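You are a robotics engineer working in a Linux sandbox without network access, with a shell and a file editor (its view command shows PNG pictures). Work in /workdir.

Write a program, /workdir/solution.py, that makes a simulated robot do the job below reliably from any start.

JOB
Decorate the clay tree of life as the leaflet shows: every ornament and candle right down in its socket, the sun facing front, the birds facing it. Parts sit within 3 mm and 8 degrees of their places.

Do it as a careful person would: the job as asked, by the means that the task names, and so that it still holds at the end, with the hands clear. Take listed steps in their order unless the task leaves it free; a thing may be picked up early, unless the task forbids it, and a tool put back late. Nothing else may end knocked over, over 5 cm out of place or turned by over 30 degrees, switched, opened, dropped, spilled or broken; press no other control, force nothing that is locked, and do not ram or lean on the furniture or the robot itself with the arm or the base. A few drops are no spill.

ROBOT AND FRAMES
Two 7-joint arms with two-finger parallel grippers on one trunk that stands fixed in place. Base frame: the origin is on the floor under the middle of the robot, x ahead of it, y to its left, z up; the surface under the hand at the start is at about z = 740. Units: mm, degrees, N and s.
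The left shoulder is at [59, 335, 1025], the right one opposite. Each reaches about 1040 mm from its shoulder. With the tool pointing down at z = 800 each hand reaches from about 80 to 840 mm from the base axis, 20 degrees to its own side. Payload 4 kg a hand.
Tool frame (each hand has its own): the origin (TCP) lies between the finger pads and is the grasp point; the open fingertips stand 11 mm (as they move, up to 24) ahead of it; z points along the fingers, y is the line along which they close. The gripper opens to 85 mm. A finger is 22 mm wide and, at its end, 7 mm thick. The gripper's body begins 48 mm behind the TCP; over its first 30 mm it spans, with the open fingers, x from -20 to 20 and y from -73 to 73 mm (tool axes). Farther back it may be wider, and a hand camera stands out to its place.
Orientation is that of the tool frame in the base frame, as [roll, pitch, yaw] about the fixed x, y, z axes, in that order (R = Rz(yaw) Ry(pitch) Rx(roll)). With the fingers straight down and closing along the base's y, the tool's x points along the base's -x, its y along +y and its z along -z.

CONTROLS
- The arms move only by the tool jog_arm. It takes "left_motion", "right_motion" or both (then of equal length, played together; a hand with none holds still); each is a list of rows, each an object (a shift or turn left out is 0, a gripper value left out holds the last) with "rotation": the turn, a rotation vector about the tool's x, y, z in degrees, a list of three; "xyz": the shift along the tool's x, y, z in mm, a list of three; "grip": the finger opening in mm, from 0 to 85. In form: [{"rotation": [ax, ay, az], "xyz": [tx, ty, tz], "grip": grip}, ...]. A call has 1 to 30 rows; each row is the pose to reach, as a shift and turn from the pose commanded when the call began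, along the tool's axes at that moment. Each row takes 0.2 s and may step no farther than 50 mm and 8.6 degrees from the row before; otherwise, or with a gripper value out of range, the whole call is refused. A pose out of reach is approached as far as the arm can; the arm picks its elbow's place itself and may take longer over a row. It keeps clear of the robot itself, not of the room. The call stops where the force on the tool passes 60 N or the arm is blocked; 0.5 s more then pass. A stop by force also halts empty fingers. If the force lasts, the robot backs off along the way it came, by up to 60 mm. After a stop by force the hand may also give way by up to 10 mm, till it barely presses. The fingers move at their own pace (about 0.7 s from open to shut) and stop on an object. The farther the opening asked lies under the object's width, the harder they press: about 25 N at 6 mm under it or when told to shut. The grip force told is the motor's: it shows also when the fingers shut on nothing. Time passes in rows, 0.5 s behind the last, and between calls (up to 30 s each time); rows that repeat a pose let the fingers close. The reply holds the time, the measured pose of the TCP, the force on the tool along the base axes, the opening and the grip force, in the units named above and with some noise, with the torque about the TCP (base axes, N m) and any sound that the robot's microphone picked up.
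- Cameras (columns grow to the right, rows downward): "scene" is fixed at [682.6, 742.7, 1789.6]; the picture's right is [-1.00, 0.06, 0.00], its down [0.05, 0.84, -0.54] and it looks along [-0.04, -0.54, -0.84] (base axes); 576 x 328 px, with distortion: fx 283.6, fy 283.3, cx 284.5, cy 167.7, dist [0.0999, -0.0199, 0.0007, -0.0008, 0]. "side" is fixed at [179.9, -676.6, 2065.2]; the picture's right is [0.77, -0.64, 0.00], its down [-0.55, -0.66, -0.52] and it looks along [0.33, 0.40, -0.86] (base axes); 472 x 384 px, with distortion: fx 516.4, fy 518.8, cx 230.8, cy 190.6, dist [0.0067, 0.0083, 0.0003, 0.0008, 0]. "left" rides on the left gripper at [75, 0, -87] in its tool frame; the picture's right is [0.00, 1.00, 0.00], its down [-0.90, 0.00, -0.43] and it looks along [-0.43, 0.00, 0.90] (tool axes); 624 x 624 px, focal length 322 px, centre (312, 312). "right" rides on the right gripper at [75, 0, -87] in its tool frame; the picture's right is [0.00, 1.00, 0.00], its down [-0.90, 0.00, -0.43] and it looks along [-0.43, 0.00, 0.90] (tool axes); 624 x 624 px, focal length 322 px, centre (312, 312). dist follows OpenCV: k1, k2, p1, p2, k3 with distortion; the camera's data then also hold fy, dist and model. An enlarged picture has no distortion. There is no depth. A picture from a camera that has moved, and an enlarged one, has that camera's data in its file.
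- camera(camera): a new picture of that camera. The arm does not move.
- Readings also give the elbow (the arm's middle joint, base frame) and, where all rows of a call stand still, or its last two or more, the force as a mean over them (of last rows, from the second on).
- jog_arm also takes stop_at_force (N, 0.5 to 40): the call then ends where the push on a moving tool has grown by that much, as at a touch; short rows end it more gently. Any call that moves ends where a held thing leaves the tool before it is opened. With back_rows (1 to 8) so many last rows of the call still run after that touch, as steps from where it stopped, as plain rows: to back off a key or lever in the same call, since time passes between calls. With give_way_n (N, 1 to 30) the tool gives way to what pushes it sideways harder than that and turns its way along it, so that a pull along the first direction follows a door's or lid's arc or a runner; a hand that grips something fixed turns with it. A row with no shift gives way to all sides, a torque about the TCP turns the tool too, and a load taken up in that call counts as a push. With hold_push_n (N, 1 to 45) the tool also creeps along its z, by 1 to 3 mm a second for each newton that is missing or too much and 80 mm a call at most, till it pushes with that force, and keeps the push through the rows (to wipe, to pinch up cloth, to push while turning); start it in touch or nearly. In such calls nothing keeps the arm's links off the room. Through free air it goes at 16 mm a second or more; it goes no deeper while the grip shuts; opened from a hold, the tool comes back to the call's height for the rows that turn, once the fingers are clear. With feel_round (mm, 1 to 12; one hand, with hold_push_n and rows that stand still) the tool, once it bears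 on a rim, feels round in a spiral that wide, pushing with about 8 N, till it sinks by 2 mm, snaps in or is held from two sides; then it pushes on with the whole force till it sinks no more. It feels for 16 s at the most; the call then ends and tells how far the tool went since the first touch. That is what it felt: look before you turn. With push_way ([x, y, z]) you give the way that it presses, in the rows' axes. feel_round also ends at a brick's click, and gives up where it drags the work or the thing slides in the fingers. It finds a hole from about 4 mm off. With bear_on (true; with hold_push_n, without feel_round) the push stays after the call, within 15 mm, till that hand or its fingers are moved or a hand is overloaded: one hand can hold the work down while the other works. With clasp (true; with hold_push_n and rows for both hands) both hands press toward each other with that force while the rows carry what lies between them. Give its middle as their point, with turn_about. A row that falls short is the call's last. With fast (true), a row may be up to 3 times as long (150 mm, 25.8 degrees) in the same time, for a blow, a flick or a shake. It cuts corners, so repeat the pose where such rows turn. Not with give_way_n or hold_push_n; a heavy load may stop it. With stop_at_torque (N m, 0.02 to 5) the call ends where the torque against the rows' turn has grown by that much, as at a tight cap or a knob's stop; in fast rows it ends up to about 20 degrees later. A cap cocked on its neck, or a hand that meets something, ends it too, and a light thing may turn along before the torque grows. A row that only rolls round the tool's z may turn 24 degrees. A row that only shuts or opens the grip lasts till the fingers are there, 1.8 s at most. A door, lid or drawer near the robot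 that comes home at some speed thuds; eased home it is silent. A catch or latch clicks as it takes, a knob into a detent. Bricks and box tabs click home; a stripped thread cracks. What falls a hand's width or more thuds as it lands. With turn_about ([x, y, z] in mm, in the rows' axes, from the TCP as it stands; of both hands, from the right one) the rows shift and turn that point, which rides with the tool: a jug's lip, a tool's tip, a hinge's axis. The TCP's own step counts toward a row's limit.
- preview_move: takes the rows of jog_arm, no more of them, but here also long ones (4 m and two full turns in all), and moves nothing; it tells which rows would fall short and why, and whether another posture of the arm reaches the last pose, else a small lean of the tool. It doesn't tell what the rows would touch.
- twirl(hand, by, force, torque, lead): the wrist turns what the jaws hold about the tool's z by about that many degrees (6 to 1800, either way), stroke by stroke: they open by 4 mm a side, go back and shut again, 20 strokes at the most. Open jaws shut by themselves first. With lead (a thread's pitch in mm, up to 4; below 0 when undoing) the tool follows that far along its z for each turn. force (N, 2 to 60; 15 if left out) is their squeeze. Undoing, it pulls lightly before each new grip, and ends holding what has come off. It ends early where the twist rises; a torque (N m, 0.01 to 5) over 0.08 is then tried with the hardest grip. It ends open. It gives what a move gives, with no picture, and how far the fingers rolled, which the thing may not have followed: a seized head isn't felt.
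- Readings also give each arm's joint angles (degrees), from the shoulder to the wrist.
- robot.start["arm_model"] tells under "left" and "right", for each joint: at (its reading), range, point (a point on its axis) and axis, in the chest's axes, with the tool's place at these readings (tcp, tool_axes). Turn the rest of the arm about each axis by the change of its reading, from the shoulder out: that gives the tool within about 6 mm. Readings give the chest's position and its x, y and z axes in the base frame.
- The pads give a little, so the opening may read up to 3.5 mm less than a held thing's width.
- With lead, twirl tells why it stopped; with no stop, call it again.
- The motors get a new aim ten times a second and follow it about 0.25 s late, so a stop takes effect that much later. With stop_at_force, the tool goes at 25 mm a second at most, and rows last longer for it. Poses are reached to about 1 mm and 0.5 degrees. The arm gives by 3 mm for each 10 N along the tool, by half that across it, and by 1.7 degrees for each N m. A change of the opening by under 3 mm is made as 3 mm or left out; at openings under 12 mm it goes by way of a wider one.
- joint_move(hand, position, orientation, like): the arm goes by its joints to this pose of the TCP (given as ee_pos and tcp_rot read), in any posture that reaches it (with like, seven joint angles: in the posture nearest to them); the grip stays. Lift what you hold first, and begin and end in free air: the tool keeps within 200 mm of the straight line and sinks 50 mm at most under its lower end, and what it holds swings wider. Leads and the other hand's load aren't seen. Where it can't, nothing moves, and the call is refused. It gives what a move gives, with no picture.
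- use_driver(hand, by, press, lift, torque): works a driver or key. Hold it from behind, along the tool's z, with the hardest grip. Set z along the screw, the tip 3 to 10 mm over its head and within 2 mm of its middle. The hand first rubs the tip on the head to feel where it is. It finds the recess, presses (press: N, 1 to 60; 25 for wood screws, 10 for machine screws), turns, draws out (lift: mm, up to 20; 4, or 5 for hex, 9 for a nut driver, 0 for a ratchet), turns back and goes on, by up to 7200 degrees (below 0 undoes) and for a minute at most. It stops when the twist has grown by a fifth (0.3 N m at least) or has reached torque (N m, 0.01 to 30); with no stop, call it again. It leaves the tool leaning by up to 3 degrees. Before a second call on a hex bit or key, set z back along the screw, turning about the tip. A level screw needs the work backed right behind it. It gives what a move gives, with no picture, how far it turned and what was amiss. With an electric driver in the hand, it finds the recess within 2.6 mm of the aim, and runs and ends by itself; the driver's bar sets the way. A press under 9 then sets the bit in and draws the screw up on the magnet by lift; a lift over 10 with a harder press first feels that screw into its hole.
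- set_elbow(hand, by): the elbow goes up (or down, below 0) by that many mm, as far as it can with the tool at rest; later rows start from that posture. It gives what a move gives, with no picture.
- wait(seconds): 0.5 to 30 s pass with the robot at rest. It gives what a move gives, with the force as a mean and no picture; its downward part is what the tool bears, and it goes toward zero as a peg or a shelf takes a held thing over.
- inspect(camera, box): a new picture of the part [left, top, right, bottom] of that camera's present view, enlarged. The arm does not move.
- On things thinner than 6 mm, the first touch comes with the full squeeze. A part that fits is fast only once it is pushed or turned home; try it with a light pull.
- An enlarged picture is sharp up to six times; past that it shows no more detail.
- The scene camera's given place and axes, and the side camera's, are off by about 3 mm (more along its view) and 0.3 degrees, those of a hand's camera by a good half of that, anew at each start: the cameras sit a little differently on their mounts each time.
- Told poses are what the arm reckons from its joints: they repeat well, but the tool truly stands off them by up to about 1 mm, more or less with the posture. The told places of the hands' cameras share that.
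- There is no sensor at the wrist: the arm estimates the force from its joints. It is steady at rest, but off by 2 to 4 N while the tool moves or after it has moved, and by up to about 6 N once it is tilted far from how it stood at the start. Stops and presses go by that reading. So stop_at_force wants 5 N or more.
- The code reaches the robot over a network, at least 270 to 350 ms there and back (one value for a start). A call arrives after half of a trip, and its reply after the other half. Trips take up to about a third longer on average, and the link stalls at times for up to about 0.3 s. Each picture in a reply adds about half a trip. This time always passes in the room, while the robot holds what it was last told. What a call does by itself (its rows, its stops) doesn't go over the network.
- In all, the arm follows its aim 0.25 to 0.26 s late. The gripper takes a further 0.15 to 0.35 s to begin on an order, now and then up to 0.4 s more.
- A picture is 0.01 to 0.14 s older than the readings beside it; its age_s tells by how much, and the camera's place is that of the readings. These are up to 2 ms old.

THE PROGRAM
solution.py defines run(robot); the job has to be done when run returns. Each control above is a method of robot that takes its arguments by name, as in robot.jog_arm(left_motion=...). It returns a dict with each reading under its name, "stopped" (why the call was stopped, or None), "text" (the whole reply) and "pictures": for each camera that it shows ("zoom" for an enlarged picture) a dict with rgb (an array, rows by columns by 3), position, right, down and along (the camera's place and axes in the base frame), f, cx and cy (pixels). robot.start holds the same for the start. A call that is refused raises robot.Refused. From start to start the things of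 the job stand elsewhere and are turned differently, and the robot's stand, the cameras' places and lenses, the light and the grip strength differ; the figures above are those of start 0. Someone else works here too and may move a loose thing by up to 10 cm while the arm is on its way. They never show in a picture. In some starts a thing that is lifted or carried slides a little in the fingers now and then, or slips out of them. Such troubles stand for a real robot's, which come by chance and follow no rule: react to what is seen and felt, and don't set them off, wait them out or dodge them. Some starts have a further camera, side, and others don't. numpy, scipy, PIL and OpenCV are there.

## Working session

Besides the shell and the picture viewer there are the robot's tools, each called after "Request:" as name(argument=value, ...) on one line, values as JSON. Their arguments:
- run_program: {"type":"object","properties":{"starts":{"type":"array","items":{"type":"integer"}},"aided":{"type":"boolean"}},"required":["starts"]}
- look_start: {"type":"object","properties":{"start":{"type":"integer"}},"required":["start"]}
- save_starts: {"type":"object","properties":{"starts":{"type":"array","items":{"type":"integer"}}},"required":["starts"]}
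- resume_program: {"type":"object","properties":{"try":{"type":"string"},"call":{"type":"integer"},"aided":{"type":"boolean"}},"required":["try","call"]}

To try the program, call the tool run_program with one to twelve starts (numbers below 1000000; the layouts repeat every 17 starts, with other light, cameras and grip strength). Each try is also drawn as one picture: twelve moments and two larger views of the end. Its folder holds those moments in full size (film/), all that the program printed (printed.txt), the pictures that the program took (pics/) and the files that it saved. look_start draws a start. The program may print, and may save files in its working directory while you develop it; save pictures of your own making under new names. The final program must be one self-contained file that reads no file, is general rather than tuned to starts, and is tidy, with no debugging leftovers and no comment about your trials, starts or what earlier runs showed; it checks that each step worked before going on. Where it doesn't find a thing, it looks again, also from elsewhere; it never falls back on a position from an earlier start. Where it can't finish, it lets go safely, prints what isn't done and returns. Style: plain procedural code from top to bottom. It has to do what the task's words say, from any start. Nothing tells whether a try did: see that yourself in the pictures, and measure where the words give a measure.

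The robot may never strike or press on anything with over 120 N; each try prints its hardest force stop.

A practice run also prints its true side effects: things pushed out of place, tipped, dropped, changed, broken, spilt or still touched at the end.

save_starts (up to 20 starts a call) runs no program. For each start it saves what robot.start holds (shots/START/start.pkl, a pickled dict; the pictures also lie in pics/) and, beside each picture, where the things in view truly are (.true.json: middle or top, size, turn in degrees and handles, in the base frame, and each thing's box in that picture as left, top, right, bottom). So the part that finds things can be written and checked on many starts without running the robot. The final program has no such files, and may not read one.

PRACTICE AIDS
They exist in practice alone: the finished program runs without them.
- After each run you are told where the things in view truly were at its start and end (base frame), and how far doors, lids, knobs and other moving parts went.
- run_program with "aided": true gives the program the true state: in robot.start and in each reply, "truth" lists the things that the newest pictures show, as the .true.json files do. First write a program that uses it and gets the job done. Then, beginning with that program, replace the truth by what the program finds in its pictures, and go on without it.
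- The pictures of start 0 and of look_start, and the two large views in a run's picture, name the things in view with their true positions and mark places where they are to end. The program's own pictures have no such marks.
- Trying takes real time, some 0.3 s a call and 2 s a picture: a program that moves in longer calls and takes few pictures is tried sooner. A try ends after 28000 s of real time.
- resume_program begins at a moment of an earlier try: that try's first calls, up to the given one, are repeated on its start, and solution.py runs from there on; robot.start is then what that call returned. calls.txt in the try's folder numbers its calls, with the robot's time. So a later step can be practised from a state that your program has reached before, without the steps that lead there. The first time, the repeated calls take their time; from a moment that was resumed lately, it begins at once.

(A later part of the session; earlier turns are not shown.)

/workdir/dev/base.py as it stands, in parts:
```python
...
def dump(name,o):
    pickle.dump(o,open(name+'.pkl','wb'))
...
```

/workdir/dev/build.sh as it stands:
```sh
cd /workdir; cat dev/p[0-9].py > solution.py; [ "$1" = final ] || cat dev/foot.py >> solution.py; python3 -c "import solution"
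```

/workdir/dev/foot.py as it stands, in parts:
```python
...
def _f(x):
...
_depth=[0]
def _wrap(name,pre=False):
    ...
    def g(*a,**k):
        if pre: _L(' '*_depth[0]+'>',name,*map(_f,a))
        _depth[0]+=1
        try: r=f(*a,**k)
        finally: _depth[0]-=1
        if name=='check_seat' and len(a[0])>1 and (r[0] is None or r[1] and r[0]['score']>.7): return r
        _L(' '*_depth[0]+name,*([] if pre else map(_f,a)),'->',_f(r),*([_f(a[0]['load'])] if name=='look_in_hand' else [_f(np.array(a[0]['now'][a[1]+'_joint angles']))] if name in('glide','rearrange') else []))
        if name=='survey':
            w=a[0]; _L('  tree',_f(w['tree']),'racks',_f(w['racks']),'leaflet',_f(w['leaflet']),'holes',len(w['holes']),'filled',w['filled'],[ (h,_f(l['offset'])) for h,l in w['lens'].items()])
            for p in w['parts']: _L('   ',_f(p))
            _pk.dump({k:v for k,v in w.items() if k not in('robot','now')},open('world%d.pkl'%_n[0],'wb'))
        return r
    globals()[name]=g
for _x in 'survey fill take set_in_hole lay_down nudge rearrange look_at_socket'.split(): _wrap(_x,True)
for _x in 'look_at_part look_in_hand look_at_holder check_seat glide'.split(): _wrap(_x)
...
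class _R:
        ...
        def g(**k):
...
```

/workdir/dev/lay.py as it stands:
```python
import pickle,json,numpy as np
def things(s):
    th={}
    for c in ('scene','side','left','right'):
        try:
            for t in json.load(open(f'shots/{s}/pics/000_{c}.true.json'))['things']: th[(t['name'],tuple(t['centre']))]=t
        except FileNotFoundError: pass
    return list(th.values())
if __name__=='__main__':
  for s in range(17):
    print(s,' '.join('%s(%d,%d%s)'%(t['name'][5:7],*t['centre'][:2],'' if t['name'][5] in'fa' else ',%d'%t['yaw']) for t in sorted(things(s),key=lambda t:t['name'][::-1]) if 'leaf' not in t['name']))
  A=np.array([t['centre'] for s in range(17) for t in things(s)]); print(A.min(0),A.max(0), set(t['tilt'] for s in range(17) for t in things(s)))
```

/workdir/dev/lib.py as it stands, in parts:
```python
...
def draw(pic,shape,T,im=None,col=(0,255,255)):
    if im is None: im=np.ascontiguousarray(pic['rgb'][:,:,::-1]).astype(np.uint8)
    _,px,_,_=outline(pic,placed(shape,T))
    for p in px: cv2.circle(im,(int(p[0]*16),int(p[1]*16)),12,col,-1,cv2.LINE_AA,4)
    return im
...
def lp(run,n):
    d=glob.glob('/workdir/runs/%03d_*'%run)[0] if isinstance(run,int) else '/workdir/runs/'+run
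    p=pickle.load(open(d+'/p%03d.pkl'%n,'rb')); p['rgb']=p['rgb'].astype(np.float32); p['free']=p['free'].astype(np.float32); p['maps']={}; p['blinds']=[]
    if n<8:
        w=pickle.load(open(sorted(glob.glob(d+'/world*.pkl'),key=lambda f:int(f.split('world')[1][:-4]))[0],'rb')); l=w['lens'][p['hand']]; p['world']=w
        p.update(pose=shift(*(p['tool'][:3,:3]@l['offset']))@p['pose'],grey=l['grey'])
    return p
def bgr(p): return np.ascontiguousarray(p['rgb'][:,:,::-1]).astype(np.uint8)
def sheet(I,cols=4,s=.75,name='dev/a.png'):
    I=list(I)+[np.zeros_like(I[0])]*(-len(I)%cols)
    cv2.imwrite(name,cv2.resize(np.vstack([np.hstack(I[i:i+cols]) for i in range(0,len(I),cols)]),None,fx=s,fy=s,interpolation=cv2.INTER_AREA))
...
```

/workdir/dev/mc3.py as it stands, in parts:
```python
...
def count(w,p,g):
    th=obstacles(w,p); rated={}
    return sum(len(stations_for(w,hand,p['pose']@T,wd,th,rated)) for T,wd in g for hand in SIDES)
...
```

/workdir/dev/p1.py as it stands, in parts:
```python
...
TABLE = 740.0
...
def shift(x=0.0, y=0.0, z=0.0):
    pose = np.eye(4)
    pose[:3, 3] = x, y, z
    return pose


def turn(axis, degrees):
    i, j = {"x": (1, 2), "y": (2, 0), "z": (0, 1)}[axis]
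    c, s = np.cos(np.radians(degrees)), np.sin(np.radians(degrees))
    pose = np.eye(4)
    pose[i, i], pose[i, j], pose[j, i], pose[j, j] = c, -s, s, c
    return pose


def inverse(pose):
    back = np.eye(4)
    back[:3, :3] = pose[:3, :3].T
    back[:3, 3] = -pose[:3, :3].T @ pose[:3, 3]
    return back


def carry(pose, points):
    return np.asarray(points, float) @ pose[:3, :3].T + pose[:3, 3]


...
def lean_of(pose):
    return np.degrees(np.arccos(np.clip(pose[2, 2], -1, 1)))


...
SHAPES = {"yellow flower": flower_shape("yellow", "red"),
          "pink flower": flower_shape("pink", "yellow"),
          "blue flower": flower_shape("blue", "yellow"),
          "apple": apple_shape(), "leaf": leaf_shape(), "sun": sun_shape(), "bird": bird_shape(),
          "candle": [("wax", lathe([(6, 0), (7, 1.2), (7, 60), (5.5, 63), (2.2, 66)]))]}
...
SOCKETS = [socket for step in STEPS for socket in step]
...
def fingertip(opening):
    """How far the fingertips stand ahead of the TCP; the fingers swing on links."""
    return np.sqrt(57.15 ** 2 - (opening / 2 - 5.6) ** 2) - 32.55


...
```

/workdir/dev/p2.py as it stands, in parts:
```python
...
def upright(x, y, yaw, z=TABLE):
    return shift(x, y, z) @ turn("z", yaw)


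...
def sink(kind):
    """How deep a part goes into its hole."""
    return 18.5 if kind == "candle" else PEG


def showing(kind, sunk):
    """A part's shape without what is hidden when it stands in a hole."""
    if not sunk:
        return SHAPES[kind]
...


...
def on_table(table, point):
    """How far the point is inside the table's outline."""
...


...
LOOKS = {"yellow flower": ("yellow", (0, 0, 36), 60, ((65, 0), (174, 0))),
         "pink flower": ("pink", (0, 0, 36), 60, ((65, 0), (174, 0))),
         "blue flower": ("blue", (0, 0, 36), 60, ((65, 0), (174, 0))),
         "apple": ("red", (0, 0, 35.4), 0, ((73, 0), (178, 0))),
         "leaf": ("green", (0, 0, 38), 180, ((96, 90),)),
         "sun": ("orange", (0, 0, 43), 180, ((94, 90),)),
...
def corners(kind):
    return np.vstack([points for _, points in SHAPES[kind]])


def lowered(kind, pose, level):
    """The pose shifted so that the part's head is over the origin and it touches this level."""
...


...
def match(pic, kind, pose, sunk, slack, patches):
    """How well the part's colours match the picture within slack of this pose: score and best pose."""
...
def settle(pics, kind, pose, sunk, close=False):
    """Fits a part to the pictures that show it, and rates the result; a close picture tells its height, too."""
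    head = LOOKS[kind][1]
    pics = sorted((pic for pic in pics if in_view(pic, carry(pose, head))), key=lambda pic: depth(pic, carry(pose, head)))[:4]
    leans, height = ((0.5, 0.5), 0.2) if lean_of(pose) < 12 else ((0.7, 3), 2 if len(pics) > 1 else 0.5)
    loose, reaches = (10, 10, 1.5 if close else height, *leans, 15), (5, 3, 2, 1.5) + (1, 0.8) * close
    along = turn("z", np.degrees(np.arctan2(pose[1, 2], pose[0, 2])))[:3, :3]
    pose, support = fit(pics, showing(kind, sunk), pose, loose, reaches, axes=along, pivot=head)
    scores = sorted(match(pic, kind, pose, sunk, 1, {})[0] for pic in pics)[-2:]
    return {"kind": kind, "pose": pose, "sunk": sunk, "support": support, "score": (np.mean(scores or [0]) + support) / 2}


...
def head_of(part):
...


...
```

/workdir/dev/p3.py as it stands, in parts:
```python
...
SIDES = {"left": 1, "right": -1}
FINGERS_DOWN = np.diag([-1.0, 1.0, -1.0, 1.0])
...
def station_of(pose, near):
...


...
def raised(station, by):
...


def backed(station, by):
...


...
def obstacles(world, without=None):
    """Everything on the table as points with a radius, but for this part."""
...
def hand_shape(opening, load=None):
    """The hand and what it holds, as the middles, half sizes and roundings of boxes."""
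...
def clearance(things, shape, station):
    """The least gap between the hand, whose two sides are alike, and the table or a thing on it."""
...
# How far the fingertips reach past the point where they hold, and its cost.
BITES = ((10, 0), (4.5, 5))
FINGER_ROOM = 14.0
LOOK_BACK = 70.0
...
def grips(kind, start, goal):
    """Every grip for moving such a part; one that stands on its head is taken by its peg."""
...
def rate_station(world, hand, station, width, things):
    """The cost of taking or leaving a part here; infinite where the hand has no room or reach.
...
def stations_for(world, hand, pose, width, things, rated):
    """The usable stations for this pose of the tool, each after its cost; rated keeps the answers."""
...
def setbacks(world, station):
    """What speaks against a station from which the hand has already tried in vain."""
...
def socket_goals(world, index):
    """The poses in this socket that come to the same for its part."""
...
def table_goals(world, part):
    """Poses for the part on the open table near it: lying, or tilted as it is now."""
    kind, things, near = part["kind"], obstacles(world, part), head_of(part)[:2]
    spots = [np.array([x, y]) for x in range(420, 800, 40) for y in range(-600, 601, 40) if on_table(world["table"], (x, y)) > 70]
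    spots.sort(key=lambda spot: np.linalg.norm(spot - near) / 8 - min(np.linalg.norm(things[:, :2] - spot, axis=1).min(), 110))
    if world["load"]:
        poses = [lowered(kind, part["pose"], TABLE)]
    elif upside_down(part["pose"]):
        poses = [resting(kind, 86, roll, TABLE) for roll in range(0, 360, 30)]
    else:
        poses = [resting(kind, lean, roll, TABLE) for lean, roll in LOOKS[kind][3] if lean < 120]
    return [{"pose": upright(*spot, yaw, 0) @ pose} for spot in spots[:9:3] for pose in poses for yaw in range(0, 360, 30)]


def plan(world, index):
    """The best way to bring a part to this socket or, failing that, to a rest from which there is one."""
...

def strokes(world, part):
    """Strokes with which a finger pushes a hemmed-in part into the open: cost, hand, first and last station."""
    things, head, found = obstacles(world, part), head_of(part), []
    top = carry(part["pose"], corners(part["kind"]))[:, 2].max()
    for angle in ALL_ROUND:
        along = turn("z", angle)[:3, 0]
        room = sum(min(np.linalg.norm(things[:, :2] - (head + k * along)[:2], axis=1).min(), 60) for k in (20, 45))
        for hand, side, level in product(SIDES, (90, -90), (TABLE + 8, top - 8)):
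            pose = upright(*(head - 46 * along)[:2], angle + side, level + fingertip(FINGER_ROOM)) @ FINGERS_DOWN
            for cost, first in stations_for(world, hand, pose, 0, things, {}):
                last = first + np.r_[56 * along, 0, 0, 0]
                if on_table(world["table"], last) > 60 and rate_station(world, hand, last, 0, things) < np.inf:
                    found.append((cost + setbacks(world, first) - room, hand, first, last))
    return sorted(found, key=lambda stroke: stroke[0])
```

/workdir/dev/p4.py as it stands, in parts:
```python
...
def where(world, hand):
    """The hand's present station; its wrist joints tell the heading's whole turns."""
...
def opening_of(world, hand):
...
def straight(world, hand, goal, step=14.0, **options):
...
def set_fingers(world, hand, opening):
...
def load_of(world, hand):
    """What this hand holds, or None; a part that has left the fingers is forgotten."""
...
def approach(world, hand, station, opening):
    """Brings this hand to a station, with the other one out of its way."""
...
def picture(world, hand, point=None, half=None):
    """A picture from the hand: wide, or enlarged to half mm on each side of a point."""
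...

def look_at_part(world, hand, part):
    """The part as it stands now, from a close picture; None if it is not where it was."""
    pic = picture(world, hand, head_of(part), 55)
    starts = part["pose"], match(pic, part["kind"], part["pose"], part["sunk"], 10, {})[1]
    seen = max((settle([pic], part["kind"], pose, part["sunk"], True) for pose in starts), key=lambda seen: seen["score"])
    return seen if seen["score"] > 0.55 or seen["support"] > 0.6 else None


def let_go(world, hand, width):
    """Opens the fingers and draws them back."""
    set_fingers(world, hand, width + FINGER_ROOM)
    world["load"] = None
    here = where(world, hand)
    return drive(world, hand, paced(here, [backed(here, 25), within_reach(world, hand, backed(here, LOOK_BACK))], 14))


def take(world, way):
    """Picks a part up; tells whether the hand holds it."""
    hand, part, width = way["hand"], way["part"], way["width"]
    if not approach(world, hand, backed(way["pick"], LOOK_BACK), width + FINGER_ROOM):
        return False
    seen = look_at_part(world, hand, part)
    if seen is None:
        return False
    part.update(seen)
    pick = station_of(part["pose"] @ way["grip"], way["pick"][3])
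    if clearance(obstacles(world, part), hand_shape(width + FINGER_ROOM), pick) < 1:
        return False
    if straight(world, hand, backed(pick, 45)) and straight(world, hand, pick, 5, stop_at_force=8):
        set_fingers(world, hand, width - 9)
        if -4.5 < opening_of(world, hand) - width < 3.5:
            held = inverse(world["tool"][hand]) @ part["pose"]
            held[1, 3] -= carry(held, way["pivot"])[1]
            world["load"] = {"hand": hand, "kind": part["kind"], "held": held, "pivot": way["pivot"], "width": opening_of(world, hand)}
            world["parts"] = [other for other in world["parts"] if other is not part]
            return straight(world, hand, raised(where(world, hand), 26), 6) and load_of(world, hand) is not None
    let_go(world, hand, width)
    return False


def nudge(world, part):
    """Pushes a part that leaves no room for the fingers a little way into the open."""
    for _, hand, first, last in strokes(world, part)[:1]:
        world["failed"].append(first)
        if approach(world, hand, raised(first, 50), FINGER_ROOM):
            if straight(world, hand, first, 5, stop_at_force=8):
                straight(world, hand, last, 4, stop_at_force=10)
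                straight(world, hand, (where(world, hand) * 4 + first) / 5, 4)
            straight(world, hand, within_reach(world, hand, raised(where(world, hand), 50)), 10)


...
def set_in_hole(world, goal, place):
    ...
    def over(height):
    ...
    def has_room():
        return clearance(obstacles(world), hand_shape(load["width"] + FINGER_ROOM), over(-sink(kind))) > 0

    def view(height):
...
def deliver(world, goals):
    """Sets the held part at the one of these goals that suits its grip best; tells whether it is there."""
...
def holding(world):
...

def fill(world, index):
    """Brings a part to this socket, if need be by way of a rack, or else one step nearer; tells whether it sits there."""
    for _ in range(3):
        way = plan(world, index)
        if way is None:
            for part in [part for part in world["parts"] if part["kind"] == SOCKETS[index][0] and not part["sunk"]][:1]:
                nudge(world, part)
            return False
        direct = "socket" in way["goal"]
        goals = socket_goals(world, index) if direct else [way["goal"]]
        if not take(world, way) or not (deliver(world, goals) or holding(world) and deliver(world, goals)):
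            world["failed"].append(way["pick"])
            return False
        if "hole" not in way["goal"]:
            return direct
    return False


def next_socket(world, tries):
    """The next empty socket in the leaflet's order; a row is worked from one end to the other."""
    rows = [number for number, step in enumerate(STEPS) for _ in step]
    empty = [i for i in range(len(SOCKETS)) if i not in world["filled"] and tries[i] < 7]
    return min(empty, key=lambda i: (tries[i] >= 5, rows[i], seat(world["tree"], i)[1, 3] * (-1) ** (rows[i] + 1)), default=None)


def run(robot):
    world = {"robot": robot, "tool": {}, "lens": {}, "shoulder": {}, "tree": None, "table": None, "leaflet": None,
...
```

```bash
cd /workdir && grep -A130 "take  way(right bird w20 c27" runs/016_start13/log.txt | grep -v "glide\|fit att\|look_at_holder (" | sed -E 's/ +/ /g; s/: the force.*//' | cut -c1-130 | sed -n '11,50p'; python3 - <<'EOF'
import sys; sys.path.insert(0,'dev')
from lib import *
I=[]
for n in range(114,122):
    p=lp('016_start13',n); im=bgr(p); w=p['world']
    nx=lp('016_start13',n+1)['world']
    if w['load']: draw(p,SHAPES['bird'],p['tool']@(nx['load'] or w['load'])['held'],im)
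    for t in p['truth']:
        l=carry(inverse(p['tool']),t['centre'])
        if 'bird' in t['name'] and np.linalg.norm(l)<110: print(n,t['centre'],t['yaw'],t['tilt'],l)
    cv2.putText(im,str(n),(5,25),0,.8,(0,0,255),2); I.append(im)
sheet(I,4,.6)
EOF
```

```text
 fit look_at_holder d [0.0 2.1 -2.4] rot [0.0 -0.0 0.0] sup 1.00
 look_at_holder (pic115, pic116) T(484.3 360.1 761.8 y-0.0 l0.0) rackT(483.1 363.2 746.0 y-90.0 l0.0) -> T(484.3 362.2 759.5 y0.0 
 #479 t982 jog 14 [484.2 349.3 809.3] F [-1.3 -0.7 -1.6] w 20.8 gf 22.5 stopped in row 14 (right hand)
 look_in_hand pic117 True -> True bird held T(22.0 -0.1 47.3 y-0.8 l136.4)
 look_in_hand pic118 -> True bird held T(22.3 0.1 47.1 y-0.4 l135.8)
 fit look_at_holder d [-0.0 -0.1 0.2] rot [0.0 -0.0 0.0] sup 1.00
 look_at_holder (pic115, pic118) T(484.3 362.2 759.5 y0.0 l0.1) rackT(483.1 363.2 746.0 y-90.0 l0.0) -> T(484.3 362.1 759.6 y0.0 l
 set_in_hole -> None
fill -> False
> set_in_hole rackT(507.5 -117.5 746.0 y-90.0 l0.0) [507.4 -134.3 795.3 -270.3 44.2 -0.1]
 look_in_hand pic119 -> True bird held T(22.3 0.1 47.3 y-0.4 l135.6)
 fit look_at_holder d [2.3 -3.8 -0.6] rot [0.0 -0.0 -0.0] sup 1.00
 look_at_holder (pic119) T(507.5 -117.5 762.0 y0.0 l0.0) rackT(507.5 -117.5 746.0 y-90.0 l0.0) -> T(509.8 -121.3 761.4 y-0.0 l0.0)
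 look_in_hand pic120 -> True bird held T(22.4 0.1 47.1 y-0.1 l135.7)
 fit look_at_holder d [-0.0 -0.3 0.2] rot [0.0 0.0 -0.0] sup 1.00
 look_at_holder (pic119, pic120) T(509.8 -121.3 761.4 y-0.0 l0.0) rackT(507.5 -117.5 746.0 y-90.0 l0.0) -> T(509.7 -121.6 761.6 y-
 #491 t1005 jog 14 [509.5 -137.5 810.4] F [-0.7 -1.7 -0.1] w 20.8 gf 22.5 stopped in row 13 (right hand)
 look_in_hand pic121 True -> True bird held T(22.3 0.2 47.2 y0.0 l135.7)
 look_in_hand pic122 -> True bird held T(22.5 0.1 46.9 y-0.1 l135.5)
 fit look_at_holder d [0.0 0.2 -0.2] rot [0.0 0.0 0.0] sup 1.00
 look_at_holder (pic119, pic122) T(509.7 -121.6 761.6 y-0.0 l0.1) rackT(507.5 -117.5 746.0 y-90.0 l0.0) -> T(509.8 -121.3 761.4 y-
 #497 t1017 jog 14 [509.5 -135.0 804.5] F [-0.7 0.7 -1.1] w 20.8 gf 22.9 
 #498 t1019 jog 7 [509.4 -133.8 794.9] F [-0.6 -0.5 -1.4] w 20.8 gf 22.3 
114 [577.0, -186.0, 773.0] -92.0 0 [ 1.13 -0.55 97.15]
115 [482.0, 368.0, 833.0] -90.0 9 [-0.22  1.34 29.27]
116 [483.0, 365.0, 801.0] -90.0 2 [-0.48  1.13 29.68]
117 [484.0, 367.0, 787.0] -90.0 3 [-0.35  1.18 29.44]
118 [484.0, 364.0, 799.0] -90.0 1 [ 0.53  0.97 29.3 ]
119 [506.0, -116.0, 835.0] -90.0 0 [ 0.83  0.16 29.36]
120 [510.0, -119.0, 802.0] -90.0 0 [ 0.7   0.42 28.94]
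121 [510.0, -119.0, 789.0] -90.0 0 [ 0.2  -0.05 28.79]
```

View /workdir/dev/a.png

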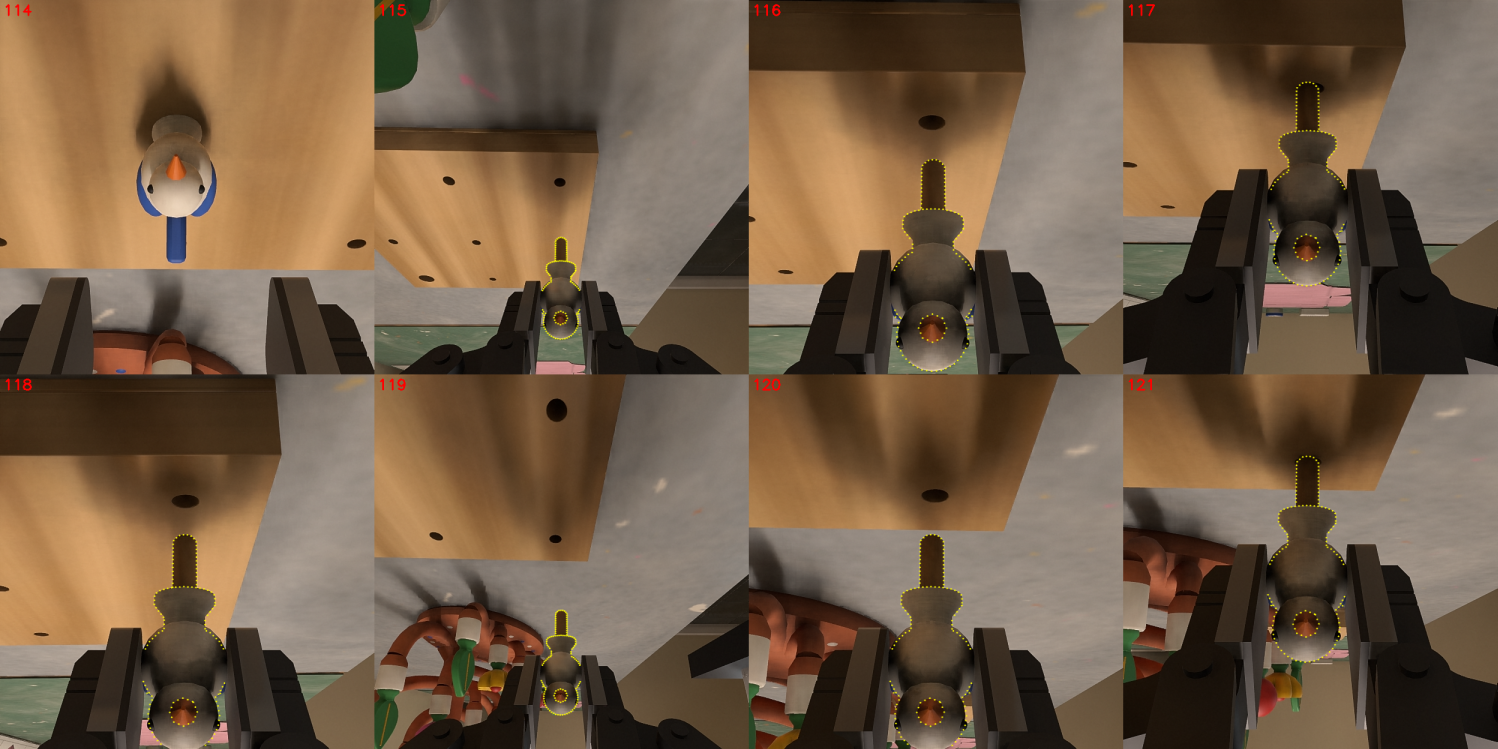

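```bash
cd /workdir && cat > dev/mkb.py <<'EOF'
# benchmark of close looks
from lib import *
B=[]
for d in sorted(glob.glob('runs/01[3-9]_*')+glob.glob('runs/02*_*')):
    run=d[5:]
    for f in sorted(glob.glob(d+'/p*.pkl'))[8:]:
        n=int(f[-7:-4]); p=pickle.load(open(f,'rb')); w=p['world']
        if w['load'] or p['opening']>70 or not p['truth']: continue
        c=[q for q in w['parts'] if np.linalg.norm(carry(inverse(p['tool']),head_of(q))-(0,0,78))<22]
        if c: B.append((run,n,c[0]))
pickle.dump(B,open('dev/bench.pkl','wb')); print(len(B))
EOF
python3 dev/mkb.py; cat > dev/b1.py <<'EOF'
from lib import *
import collections
R=collections.defaultdict(list); I=[]
for run,n,q in pickle.load(open('dev/bench.pkl','rb')):
    if len(sys.argv)>1 and q['kind'] not in sys.argv[1:]: continue
    p=lp(run,n); globals()['picture']=lambda *a:p
    s=look_at_part(None,None,q); k=q['kind']
    c=corners(k); mid=(c.min(0)+c.max(0))/2
    t=[t for t in p['truth'] if k.split()[-1] in t['name'] and np.linalg.norm(t['centre']-carry(q['pose'],mid))<9]
    if k=='candle':
        t=[dict(centre=carry(q['pose'],mid))]
    if not t:
        if s is not None: print('ghost',run,n,k,round(s['score'],2))
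        continue
    if s is None: print('miss',run,n,k); continue
    e=carry(s['pose'],mid)-t[0]['centre']; R[k.split()[-1]].append(np.r_[np.linalg.norm(e[:2]),e[2],s['support'],s['score']])
    if np.linalg.norm(e)>3.6 or s['support']<.55:
        print(run,n,k,e,round(s['support'],2),round(s['score'],2)); I.append(draw(p,showing(k,s['sunk']),s['pose']))
for k,v in R.items(): v=np.array(v); print(k,len(v),'xy',v[:,0].mean().round(2),v[:,0].max().round(1),'z',v[:,1].mean().round(2),v[:,1].std().round(2),'sup',v[:,2].mean().round(2),v[:,2].min().round(2),'score min',v[:,3].min().round(2))
if I: sheet(I[:12],6,.42)
EOF
python3 dev/b1.py
```

```text
325Traceback (most recent call last):
  File "/workdir/dev/b1.py", line 7, in <module>
    s=look_at_part(None,None,q); k=q['kind']
  File "/workdir/dev/p4.py", line 238, in look_at_part
    pic = picture(world, hand, head_of(part), 55)
  File "/workdir/dev/p4.py", line 134, in picture
    lens, tool = world["lens"][hand], world["tool"][hand]
                 ~~~~~^^^^^^^^
TypeError: 'NoneType' object is not subscriptable
```

View /workdir/dev/a.png

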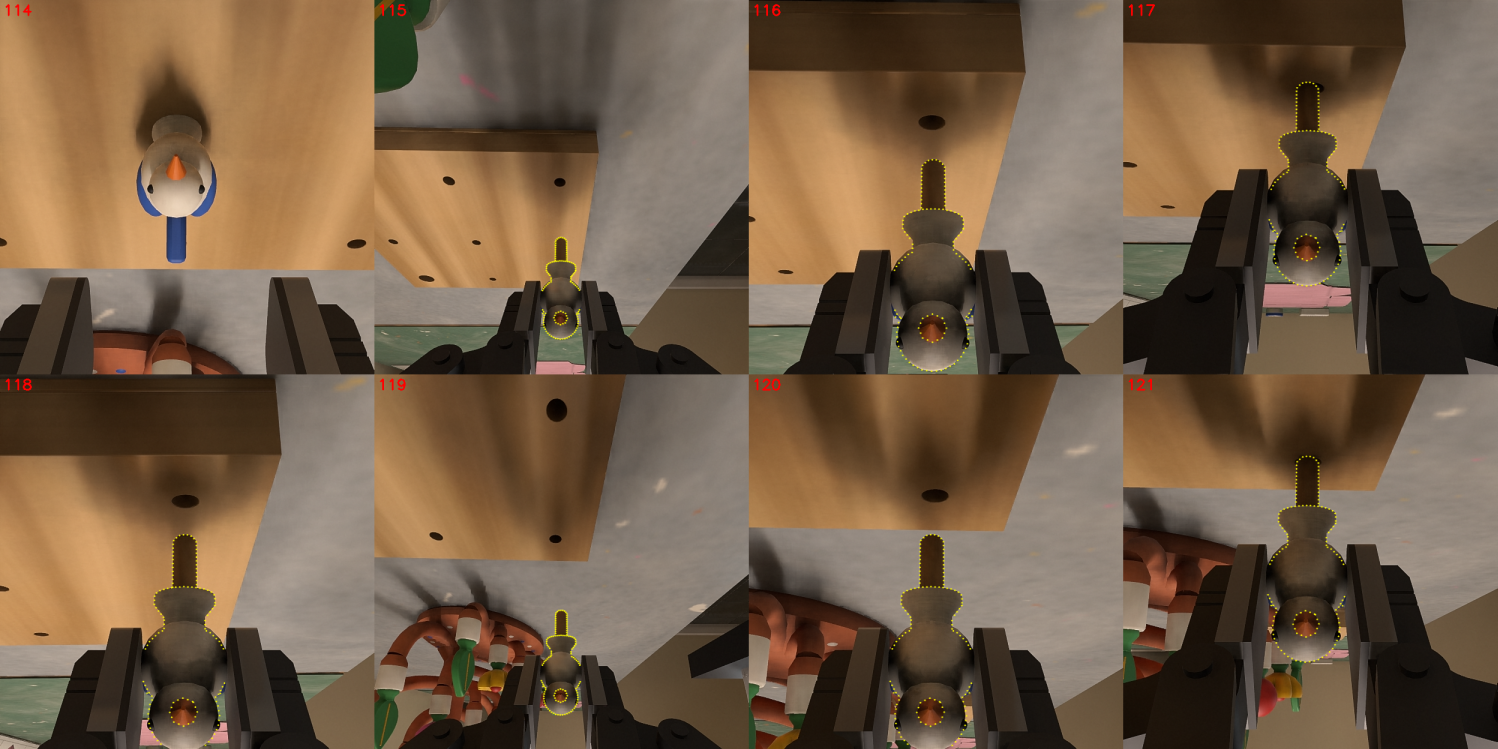

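```bash
cd /workdir && sed -i "s/globals()\['picture'\]=lambda \*a:p/lib.picture=lambda *a:p/; s/^import collections/import collections,lib/" dev/b1.py && time python3 dev/b1.py
```

```text
013_start7 99 candle [ 5.99  0.81 -1.85] 0.96 0.7
014_start1 72 candle [ 3.16 -2.29 -0.14] 0.86 0.59
014_start13 68 bird [ 0.55 -5.47 -0.35] 0.72 0.64
014_start2 86 candle [ 0.59 -2.36 -3.25] 0.98 0.74
014_start2 103 candle [ 4.52 -0.38 -1.4 ] 1.0 0.78
014_start5 29 apple [-0.35  3.19 -1.7 ] 0.99 0.94
014_start5 240 candle [ 4.32  2.09 -2.91] 0.98 0.71
016_start13 114 bird [ 0.38 -5.36 -0.42] 0.72 0.64
016_start13 137 candle [ 1.96 -5.59  0.52] 0.92 0.59
016_start5 79 pink flower [ 3.57  0.28 -0.56] 0.53 0.66
016_start5 128 candle [ 3.11  1.68 -2.2 ] 0.95 0.67
016_start6 68 candle [ 3.37  1.97 -0.53] 0.96 0.75
016_start6 92 candle [ 3.85 -0.47 -2.26] 0.96 0.8
leaf 75 xy 1.51 3.4 z 0.27 0.72 sup 0.97 0.77 score min 0.65
flower 112 xy 1.3 3.6 z 0.73 0.79 sup 0.9 0.53 score min 0.66
apple 44 xy 1.22 3.2 z -0.74 0.77 sup 0.97 0.6 score min 0.66
candle 34 xy 2.62 6.0 z -0.86 1.05 sup 0.96 0.81 score min 0.53
bird 41 xy 1.87 5.5 z -0.28 0.93 sup 0.79 0.71 score min 0.55
sun 17 xy 1.38 2.4 z 0.18 0.57 sup 0.91 0.76 score min 0.68
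real	0m34.835s
user	0m33.406s
sys	0m0.675s
```

View /workdir/dev/a.png

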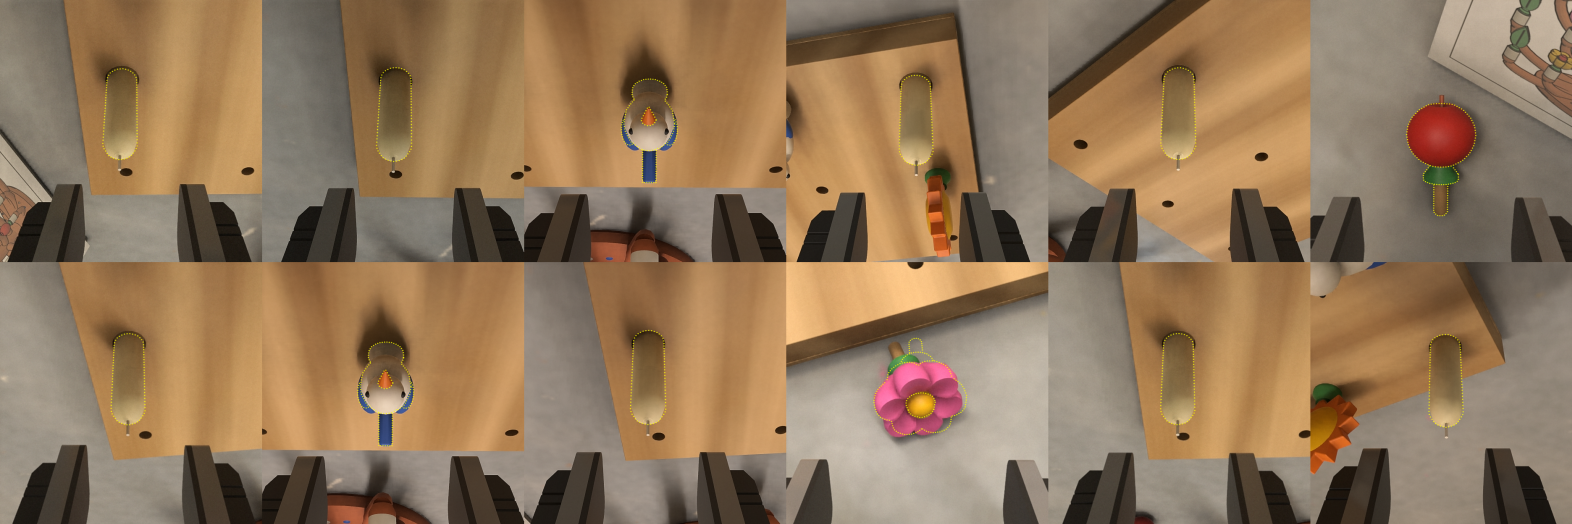

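```bash
cd /workdir && cat > dev/ed.py <<'EOF'
class F:
    def __init__(s,n): s.f='/workdir/dev/'+n; s.s=open(s.f).read()
    def sub(s,a,b):
        assert s.s.count(a)==1,(s.f,s.s.count(a),a); s.s=s.s.replace(a,b); open(s.f,'w').write(s.s)
    def block(s,first,nxt,new):
        assert s.s.count(first)==1,(s.f,first)
        i=s.s.index(first); j=s.s.index(nxt,i) if nxt else len(s.s); s.s=s.s[:i]+new+s.s[j:]; open(s.f,'w').write(s.s)
EOF
python3 - <<'EOF'
import sys; sys.path.insert(0,'/workdir/dev')
from ed import F
p=F('p2.py')
p.sub('''    leans, height = ((0.5, 0.5), 0.2) if lean_of(pose) < 12 else ((0.7, 3), 2 if len(pics) > 1 else 0.5)
    loose, reaches = (10, 10, 1.5 if close else height, *leans, 15), (5, 3, 2, 1.5) + (1, 0.8) * close
''','''    if lean_of(pose) < 12:
        height, turns = 0.2, (0.5, 0.5, 15 if LOOKS[kind][2] else 0.01)
    else:
        height, turns = 2 if len(pics) > 1 else 0.5, (0.7, 3, 15)
    loose, reaches = (10, 10, 1.5 if close else height, *turns), (5, 3, 2, 1.5) + (1, 0.8) * close
''')
p=F('p3.py')
p.sub('BITES = ((10, 0), (4.5, 5))','BITES = ((10, 0), (4.5, 9))')
p.sub('''    if world["load"]:
        poses = [lowered(kind, part["pose"], TABLE)]
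''','''    if world["load"] or 50 < lean_of(part["pose"]) < 110:
        poses = [lowered(kind, part["pose"], TABLE)]
''')
p.block('def strokes(',None,'''def strokes(world, part):
    """Strokes with which the fingers push a hemmed-in part into the open: cost, hand, first and last station."""
    things, everything, head, found = obstacles(world, part), obstacles(world), head_of(part), []
    top = carry(part["pose"], corners(part["kind"]))[:, 2].max()
    for angle in range(0, 360, 30):
        along = turn("z", angle)[:3, 0]
        if on_table(world["table"], head + 50 * along) < 50:
            continue
        room = sum(min(np.linalg.norm(things[:, :2] - (head + k * along)[:2], axis=1).min(), 90) for k in (20, 45))
        for hand, heading, tilt, level in product(SIDES, range(0, 360, 45), (0, 25, 45, 62), (TABLE + 12, top - 7)):
            tip = upright(*(head - 46 * along)[:2], angle + heading, level) @ turn("y", -tilt) @ FINGERS_DOWN
            for cost, first in stations_for(world, hand, tip @ shift(z=-fingertip(FINGER_ROOM)), 0, everything, {}):
                last = first + np.r_[56 * along, 0, 0, 0]
                cost += rate_station(world, hand, last, 0, things) + tilt / 3 + 3 * setbacks(world, first) - room
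                found += [(cost, hand, first, last)] if cost < np.inf else []
    return sorted(found, key=lambda stroke: stroke[0])
''')
p=F('p4.py')
p.block('def look_at_part(','def let_go(','''def look_at_part(pics, part):
    """Brings the part's pose up to date from close pictures; tells whether it is still where it was."""
    kind, sunk, head = part["kind"], part["sunk"], head_of(part)
    turns = (0, -15, 15, -30, 30) if len(pics) == 1 and lean_of(part["pose"]) > 12 else (0,)
    starts = [shift(*head) @ turn("z", angle) @ shift(*-head) @ part["pose"] for angle in turns]
    starts += [match(pics[-1], kind, pose, sunk, 10, {})[1] for pose in starts]
    seen = max((settle(pics, kind, pose, sunk, True) for pose in starts), key=lambda seen: seen["score"])
    if seen["score"] < 0.55 and seen["support"] < 0.6:
        return False
    part.update(seen)
    return True


''')
p.block('def take(','def nudge(','''def pick_of(way):
    """The station at which the way's grip lies on its part as that was last seen."""
    return station_of(way["part"]["pose"] @ way["grip"], way["pick"][3])


def take(world, way, first):
    """Picks a part up from where the first close picture was taken; tells whether the hand holds it."""
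    hand, part, width = way["hand"], way["part"], way["width"]
    # A second picture, with the fingers round the part, tells its distance well enough to close on it.
    if (straight(world, hand, backed(pick_of(way), 45)) and straight(world, hand, pick_of(way), 5, stop_at_force=8)
            and look_at_part([first, picture(world, hand, head_of(part), 42)], part)):
        straight(world, hand, pick_of(way), 2, stop_at_force=8)
        set_fingers(world, hand, width - 9)
        if -4.5 < opening_of(world, hand) - width < 3.5:
            held = inverse(world["tool"][hand]) @ part["pose"]
            held[1, 3] -= carry(held, way["pivot"])[1]
            world["load"] = {"hand": hand, "kind": part["kind"], "held": held, "pivot": way["pivot"], "width": opening_of(world, hand)}
            world["parts"] = [other for other in world["parts"] if other is not part]
            return straight(world, hand, raised(where(world, hand), 26), 6) and load_of(world, hand) is not None
    let_go(world, hand, width)
    return False


''')
p.sub('''        return clearance(obstacles(world), hand_shape(load["width"] + FINGER_ROOM), over(-sink(kind))) > 0
''','''        seated = station_of(goal["pose"] @ inverse(load["held"]), place[3])
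        return clearance(obstacles(world), hand_shape(load["width"] + FINGER_ROOM), seated) > -0.5
''')
p.block('def fill(','def next_socket(','''def fill(world, index):
    """Brings a part to this socket, if need be by way of a rack, or else one step nearer; tells whether it sits there."""
    for _ in range(4):
        way = plan(world, index)
        if way is None:
            for part in [part for part in world["parts"] if part["kind"] == SOCKETS[index][0] and not part["sunk"]][:1]:
                nudge(world, part)
            return False
        hand, part, direct = way["hand"], way["part"], "socket" in way["goal"]
        if not approach(world, hand, backed(way["pick"], LOOK_BACK), way["width"] + FINGER_ROOM):
            world["failed"].append(way["pick"])
            continue
        pic = picture(world, hand, head_of(part), 55)
        there = look_at_part([pic], part)
        if np.abs(pick_of(way) - way["pick"]).max() > 12:
            continue
        goals = socket_goals(world, index) if direct else [way["goal"]]
        if not (there and take(world, way, pic) and (deliver(world, goals) or holding(world) and deliver(world, goals))):
            world["failed"].append(way["pick"])
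            return False
        if "hole" not in way["goal"]:
            return direct
    return False


''')
f=F('foot.py'); f.sub("*([_f(a[0]['load'])] if name=='look_in_hand' else","*([_f(a[0]['load'])] if name=='look_in_hand' else [_pre] if name=='look_at_part' else")
f.sub("        _depth[0]+=1\n","        _depth[0]+=1; _pre='from '+_f(a[1]) if name=='look_at_part' else ''\n")
f.sub("'survey fill take set_in_hole","'survey fill approach take set_in_hole")
EOF
sh dev/build.sh; cat > dev/mc2.py <<'EOF'
from lib import *
cases=pickle.load(open('dev/cases.pkl','rb')); bad=pickle.load(open('dev/bad.pkl','rb'))
for k in bad:
    f,i,w=cases[k]; p=w['parts'][-1]; t0=time.time(); S=strokes(w,p); out=''
    if S:
        c,h,a,b=S[0]; d=(b-a)[:3]/56; q=dict(p,pose=shift(*(40*d))@p['pose']); w2=dict(w,parts=w['parts'][:-1]+[q]); th=obstacles(w2,q); rated={}
        ok=any(stations_for(w2,hand,q['pose']@g['grip'],g['width'],th,rated) for g in grips(q['kind'],q['pose'],turn('y',90))+grips(q['kind'],q['pose'],np.eye(4)) for hand in SIDES)
        out='%s %s dir %s then %s'%(h,a.round(),d[:2],ok)
    print(f,p['kind'][:5],round(lean_of(p['pose'])),len(S),out,round(time.time()-t0))
EOF
python3 dev/mc2.py; cat > dev/b1.py <<'EOF'
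from lib import *
p=lp('016_start5',79); q=[b[2] for b in pickle.load(open('dev/bench.pkl','rb')) if b[:2]==('016_start5',79)][0]
print(look_at_part([p],q),q['support'],q['score'],q['pose'][:3,2])
EOF
python3 dev/b1.py
```

```text
013_start0 apple 73 201 left [565. 491. 786. 150.   0.   0.] dir [-0.5  -0.87] then True 2
013_start3 apple 73 129 left [553. 237. 786. 180.   0.   0.] dir [0. 1.] then False 2
013_start7 yello 65 2 right [852. -96. 791.  15.  25.   0.] dir [-0.5  -0.87] then False 1
013_start7 apple 73 81 left [707. 358. 786. 300.   0.   0.] dir [ 0.5  -0.87] then True 2
013_start7 apple 73 44 right [ 746. -516.  784.  -75.   25.    0.] dir [0.5  0.87] then True 2
014_start1 pink  65 25 right [529. 277. 792.   0.  25.   0.] dir [ 0. -1.] then True 2
014_start5 apple 0 3 right [ 792.   15.  803. -315.   25.    0.] dir [ 0. -1.] then True 1
014_start5 apple 0 4 right [ 784.  -60.  803. -300.   25.    0.] dir [0.5  0.87] then True 1
014_start5 apple 73 1 left [771. 573. 784. 360.  25.   0.] dir [ 0. -1.] then False 1
014_start5 blue  65 0  2
014_start5 blue  180 0  1
014_start5 blue  65 0  1
014_start5 blue  180 0  1
014_start6 apple 0 0  2
014_start6 yello 65 38 left [847. 433. 792. 345.  25.   0.] dir [ 0.5  -0.87] then False 1
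014_start8 apple 73 19 right [ 541. -177.  784. -270.   25.    0.] dir [-1.  0.] then True 3
014_start8 blue  65 4 left [620. 185. 787. 240.  45.   0.] dir [-0.87  0.5 ] then False 2
True 0.532258064516129 0.6611777101793597 [-0.55 -0.71  0.44]
```

```bash
cd /workdir && ls && wc -l dev/p*.py dev/foot.py solution.py && cat dev/build.sh && cat dev/lg.sh
```

```text
dev
dev_bak1
dev_bak2
log.txt
pics
runs
shots
solution.py
start0
   176 dev/p1.py
   515 dev/p2.py
   325 dev/p3.py
   498 dev/p4.py
    75 dev/foot.py
  1589 solution.py
  3178 total
cd /workdir; cat dev/p[0-9].py > solution.py; [ "$1" = final ] || cat dev/foot.py >> solution.py; python3 -c "import solution"
# terse log: only the unusual events
for d in /workdir/runs/$1*; do echo "== $(basename $d)"; grep -E '> take|> survey|!!|False|None|Trace|Error|File|stop|sound|short|cpu|> nudge|> rearr|look_at_socket ->' $d/log.txt | grep -v "glide.*True\|survey -> None\|fill -> False\|set_in_hole -> None\|nudge -> None\|rearrange -> None\|check_seat.*1.80\|take -> False" | sed -E 's/ +/ /g; s/pick\[.*\] to/to/; s/\(pic[^)]*\)//; s/T\([^)]*\) ([0-9]+) ->/\1/; s/F \[[^]]*\]//; s/stopped in row/stop/; s/\((left|right) hand\)//; s/: the force on the tool changed.*//; s/hand would fall short: row [0-9, ]*//; s/\(1 is at the shoulder\)//' | cut -c1-${2:-125} | awk '/> take/{t=$0; if ($0 ~ /rack|table/) {print; t=""}; next} /> survey/{if(s++)printf "[survey]\n"; next} /!! preview/{if(p++>0)next} !/!! preview/{p=0} {if(t!=""&&$0!~/cpu/){print t; t=""} print}'; done
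```

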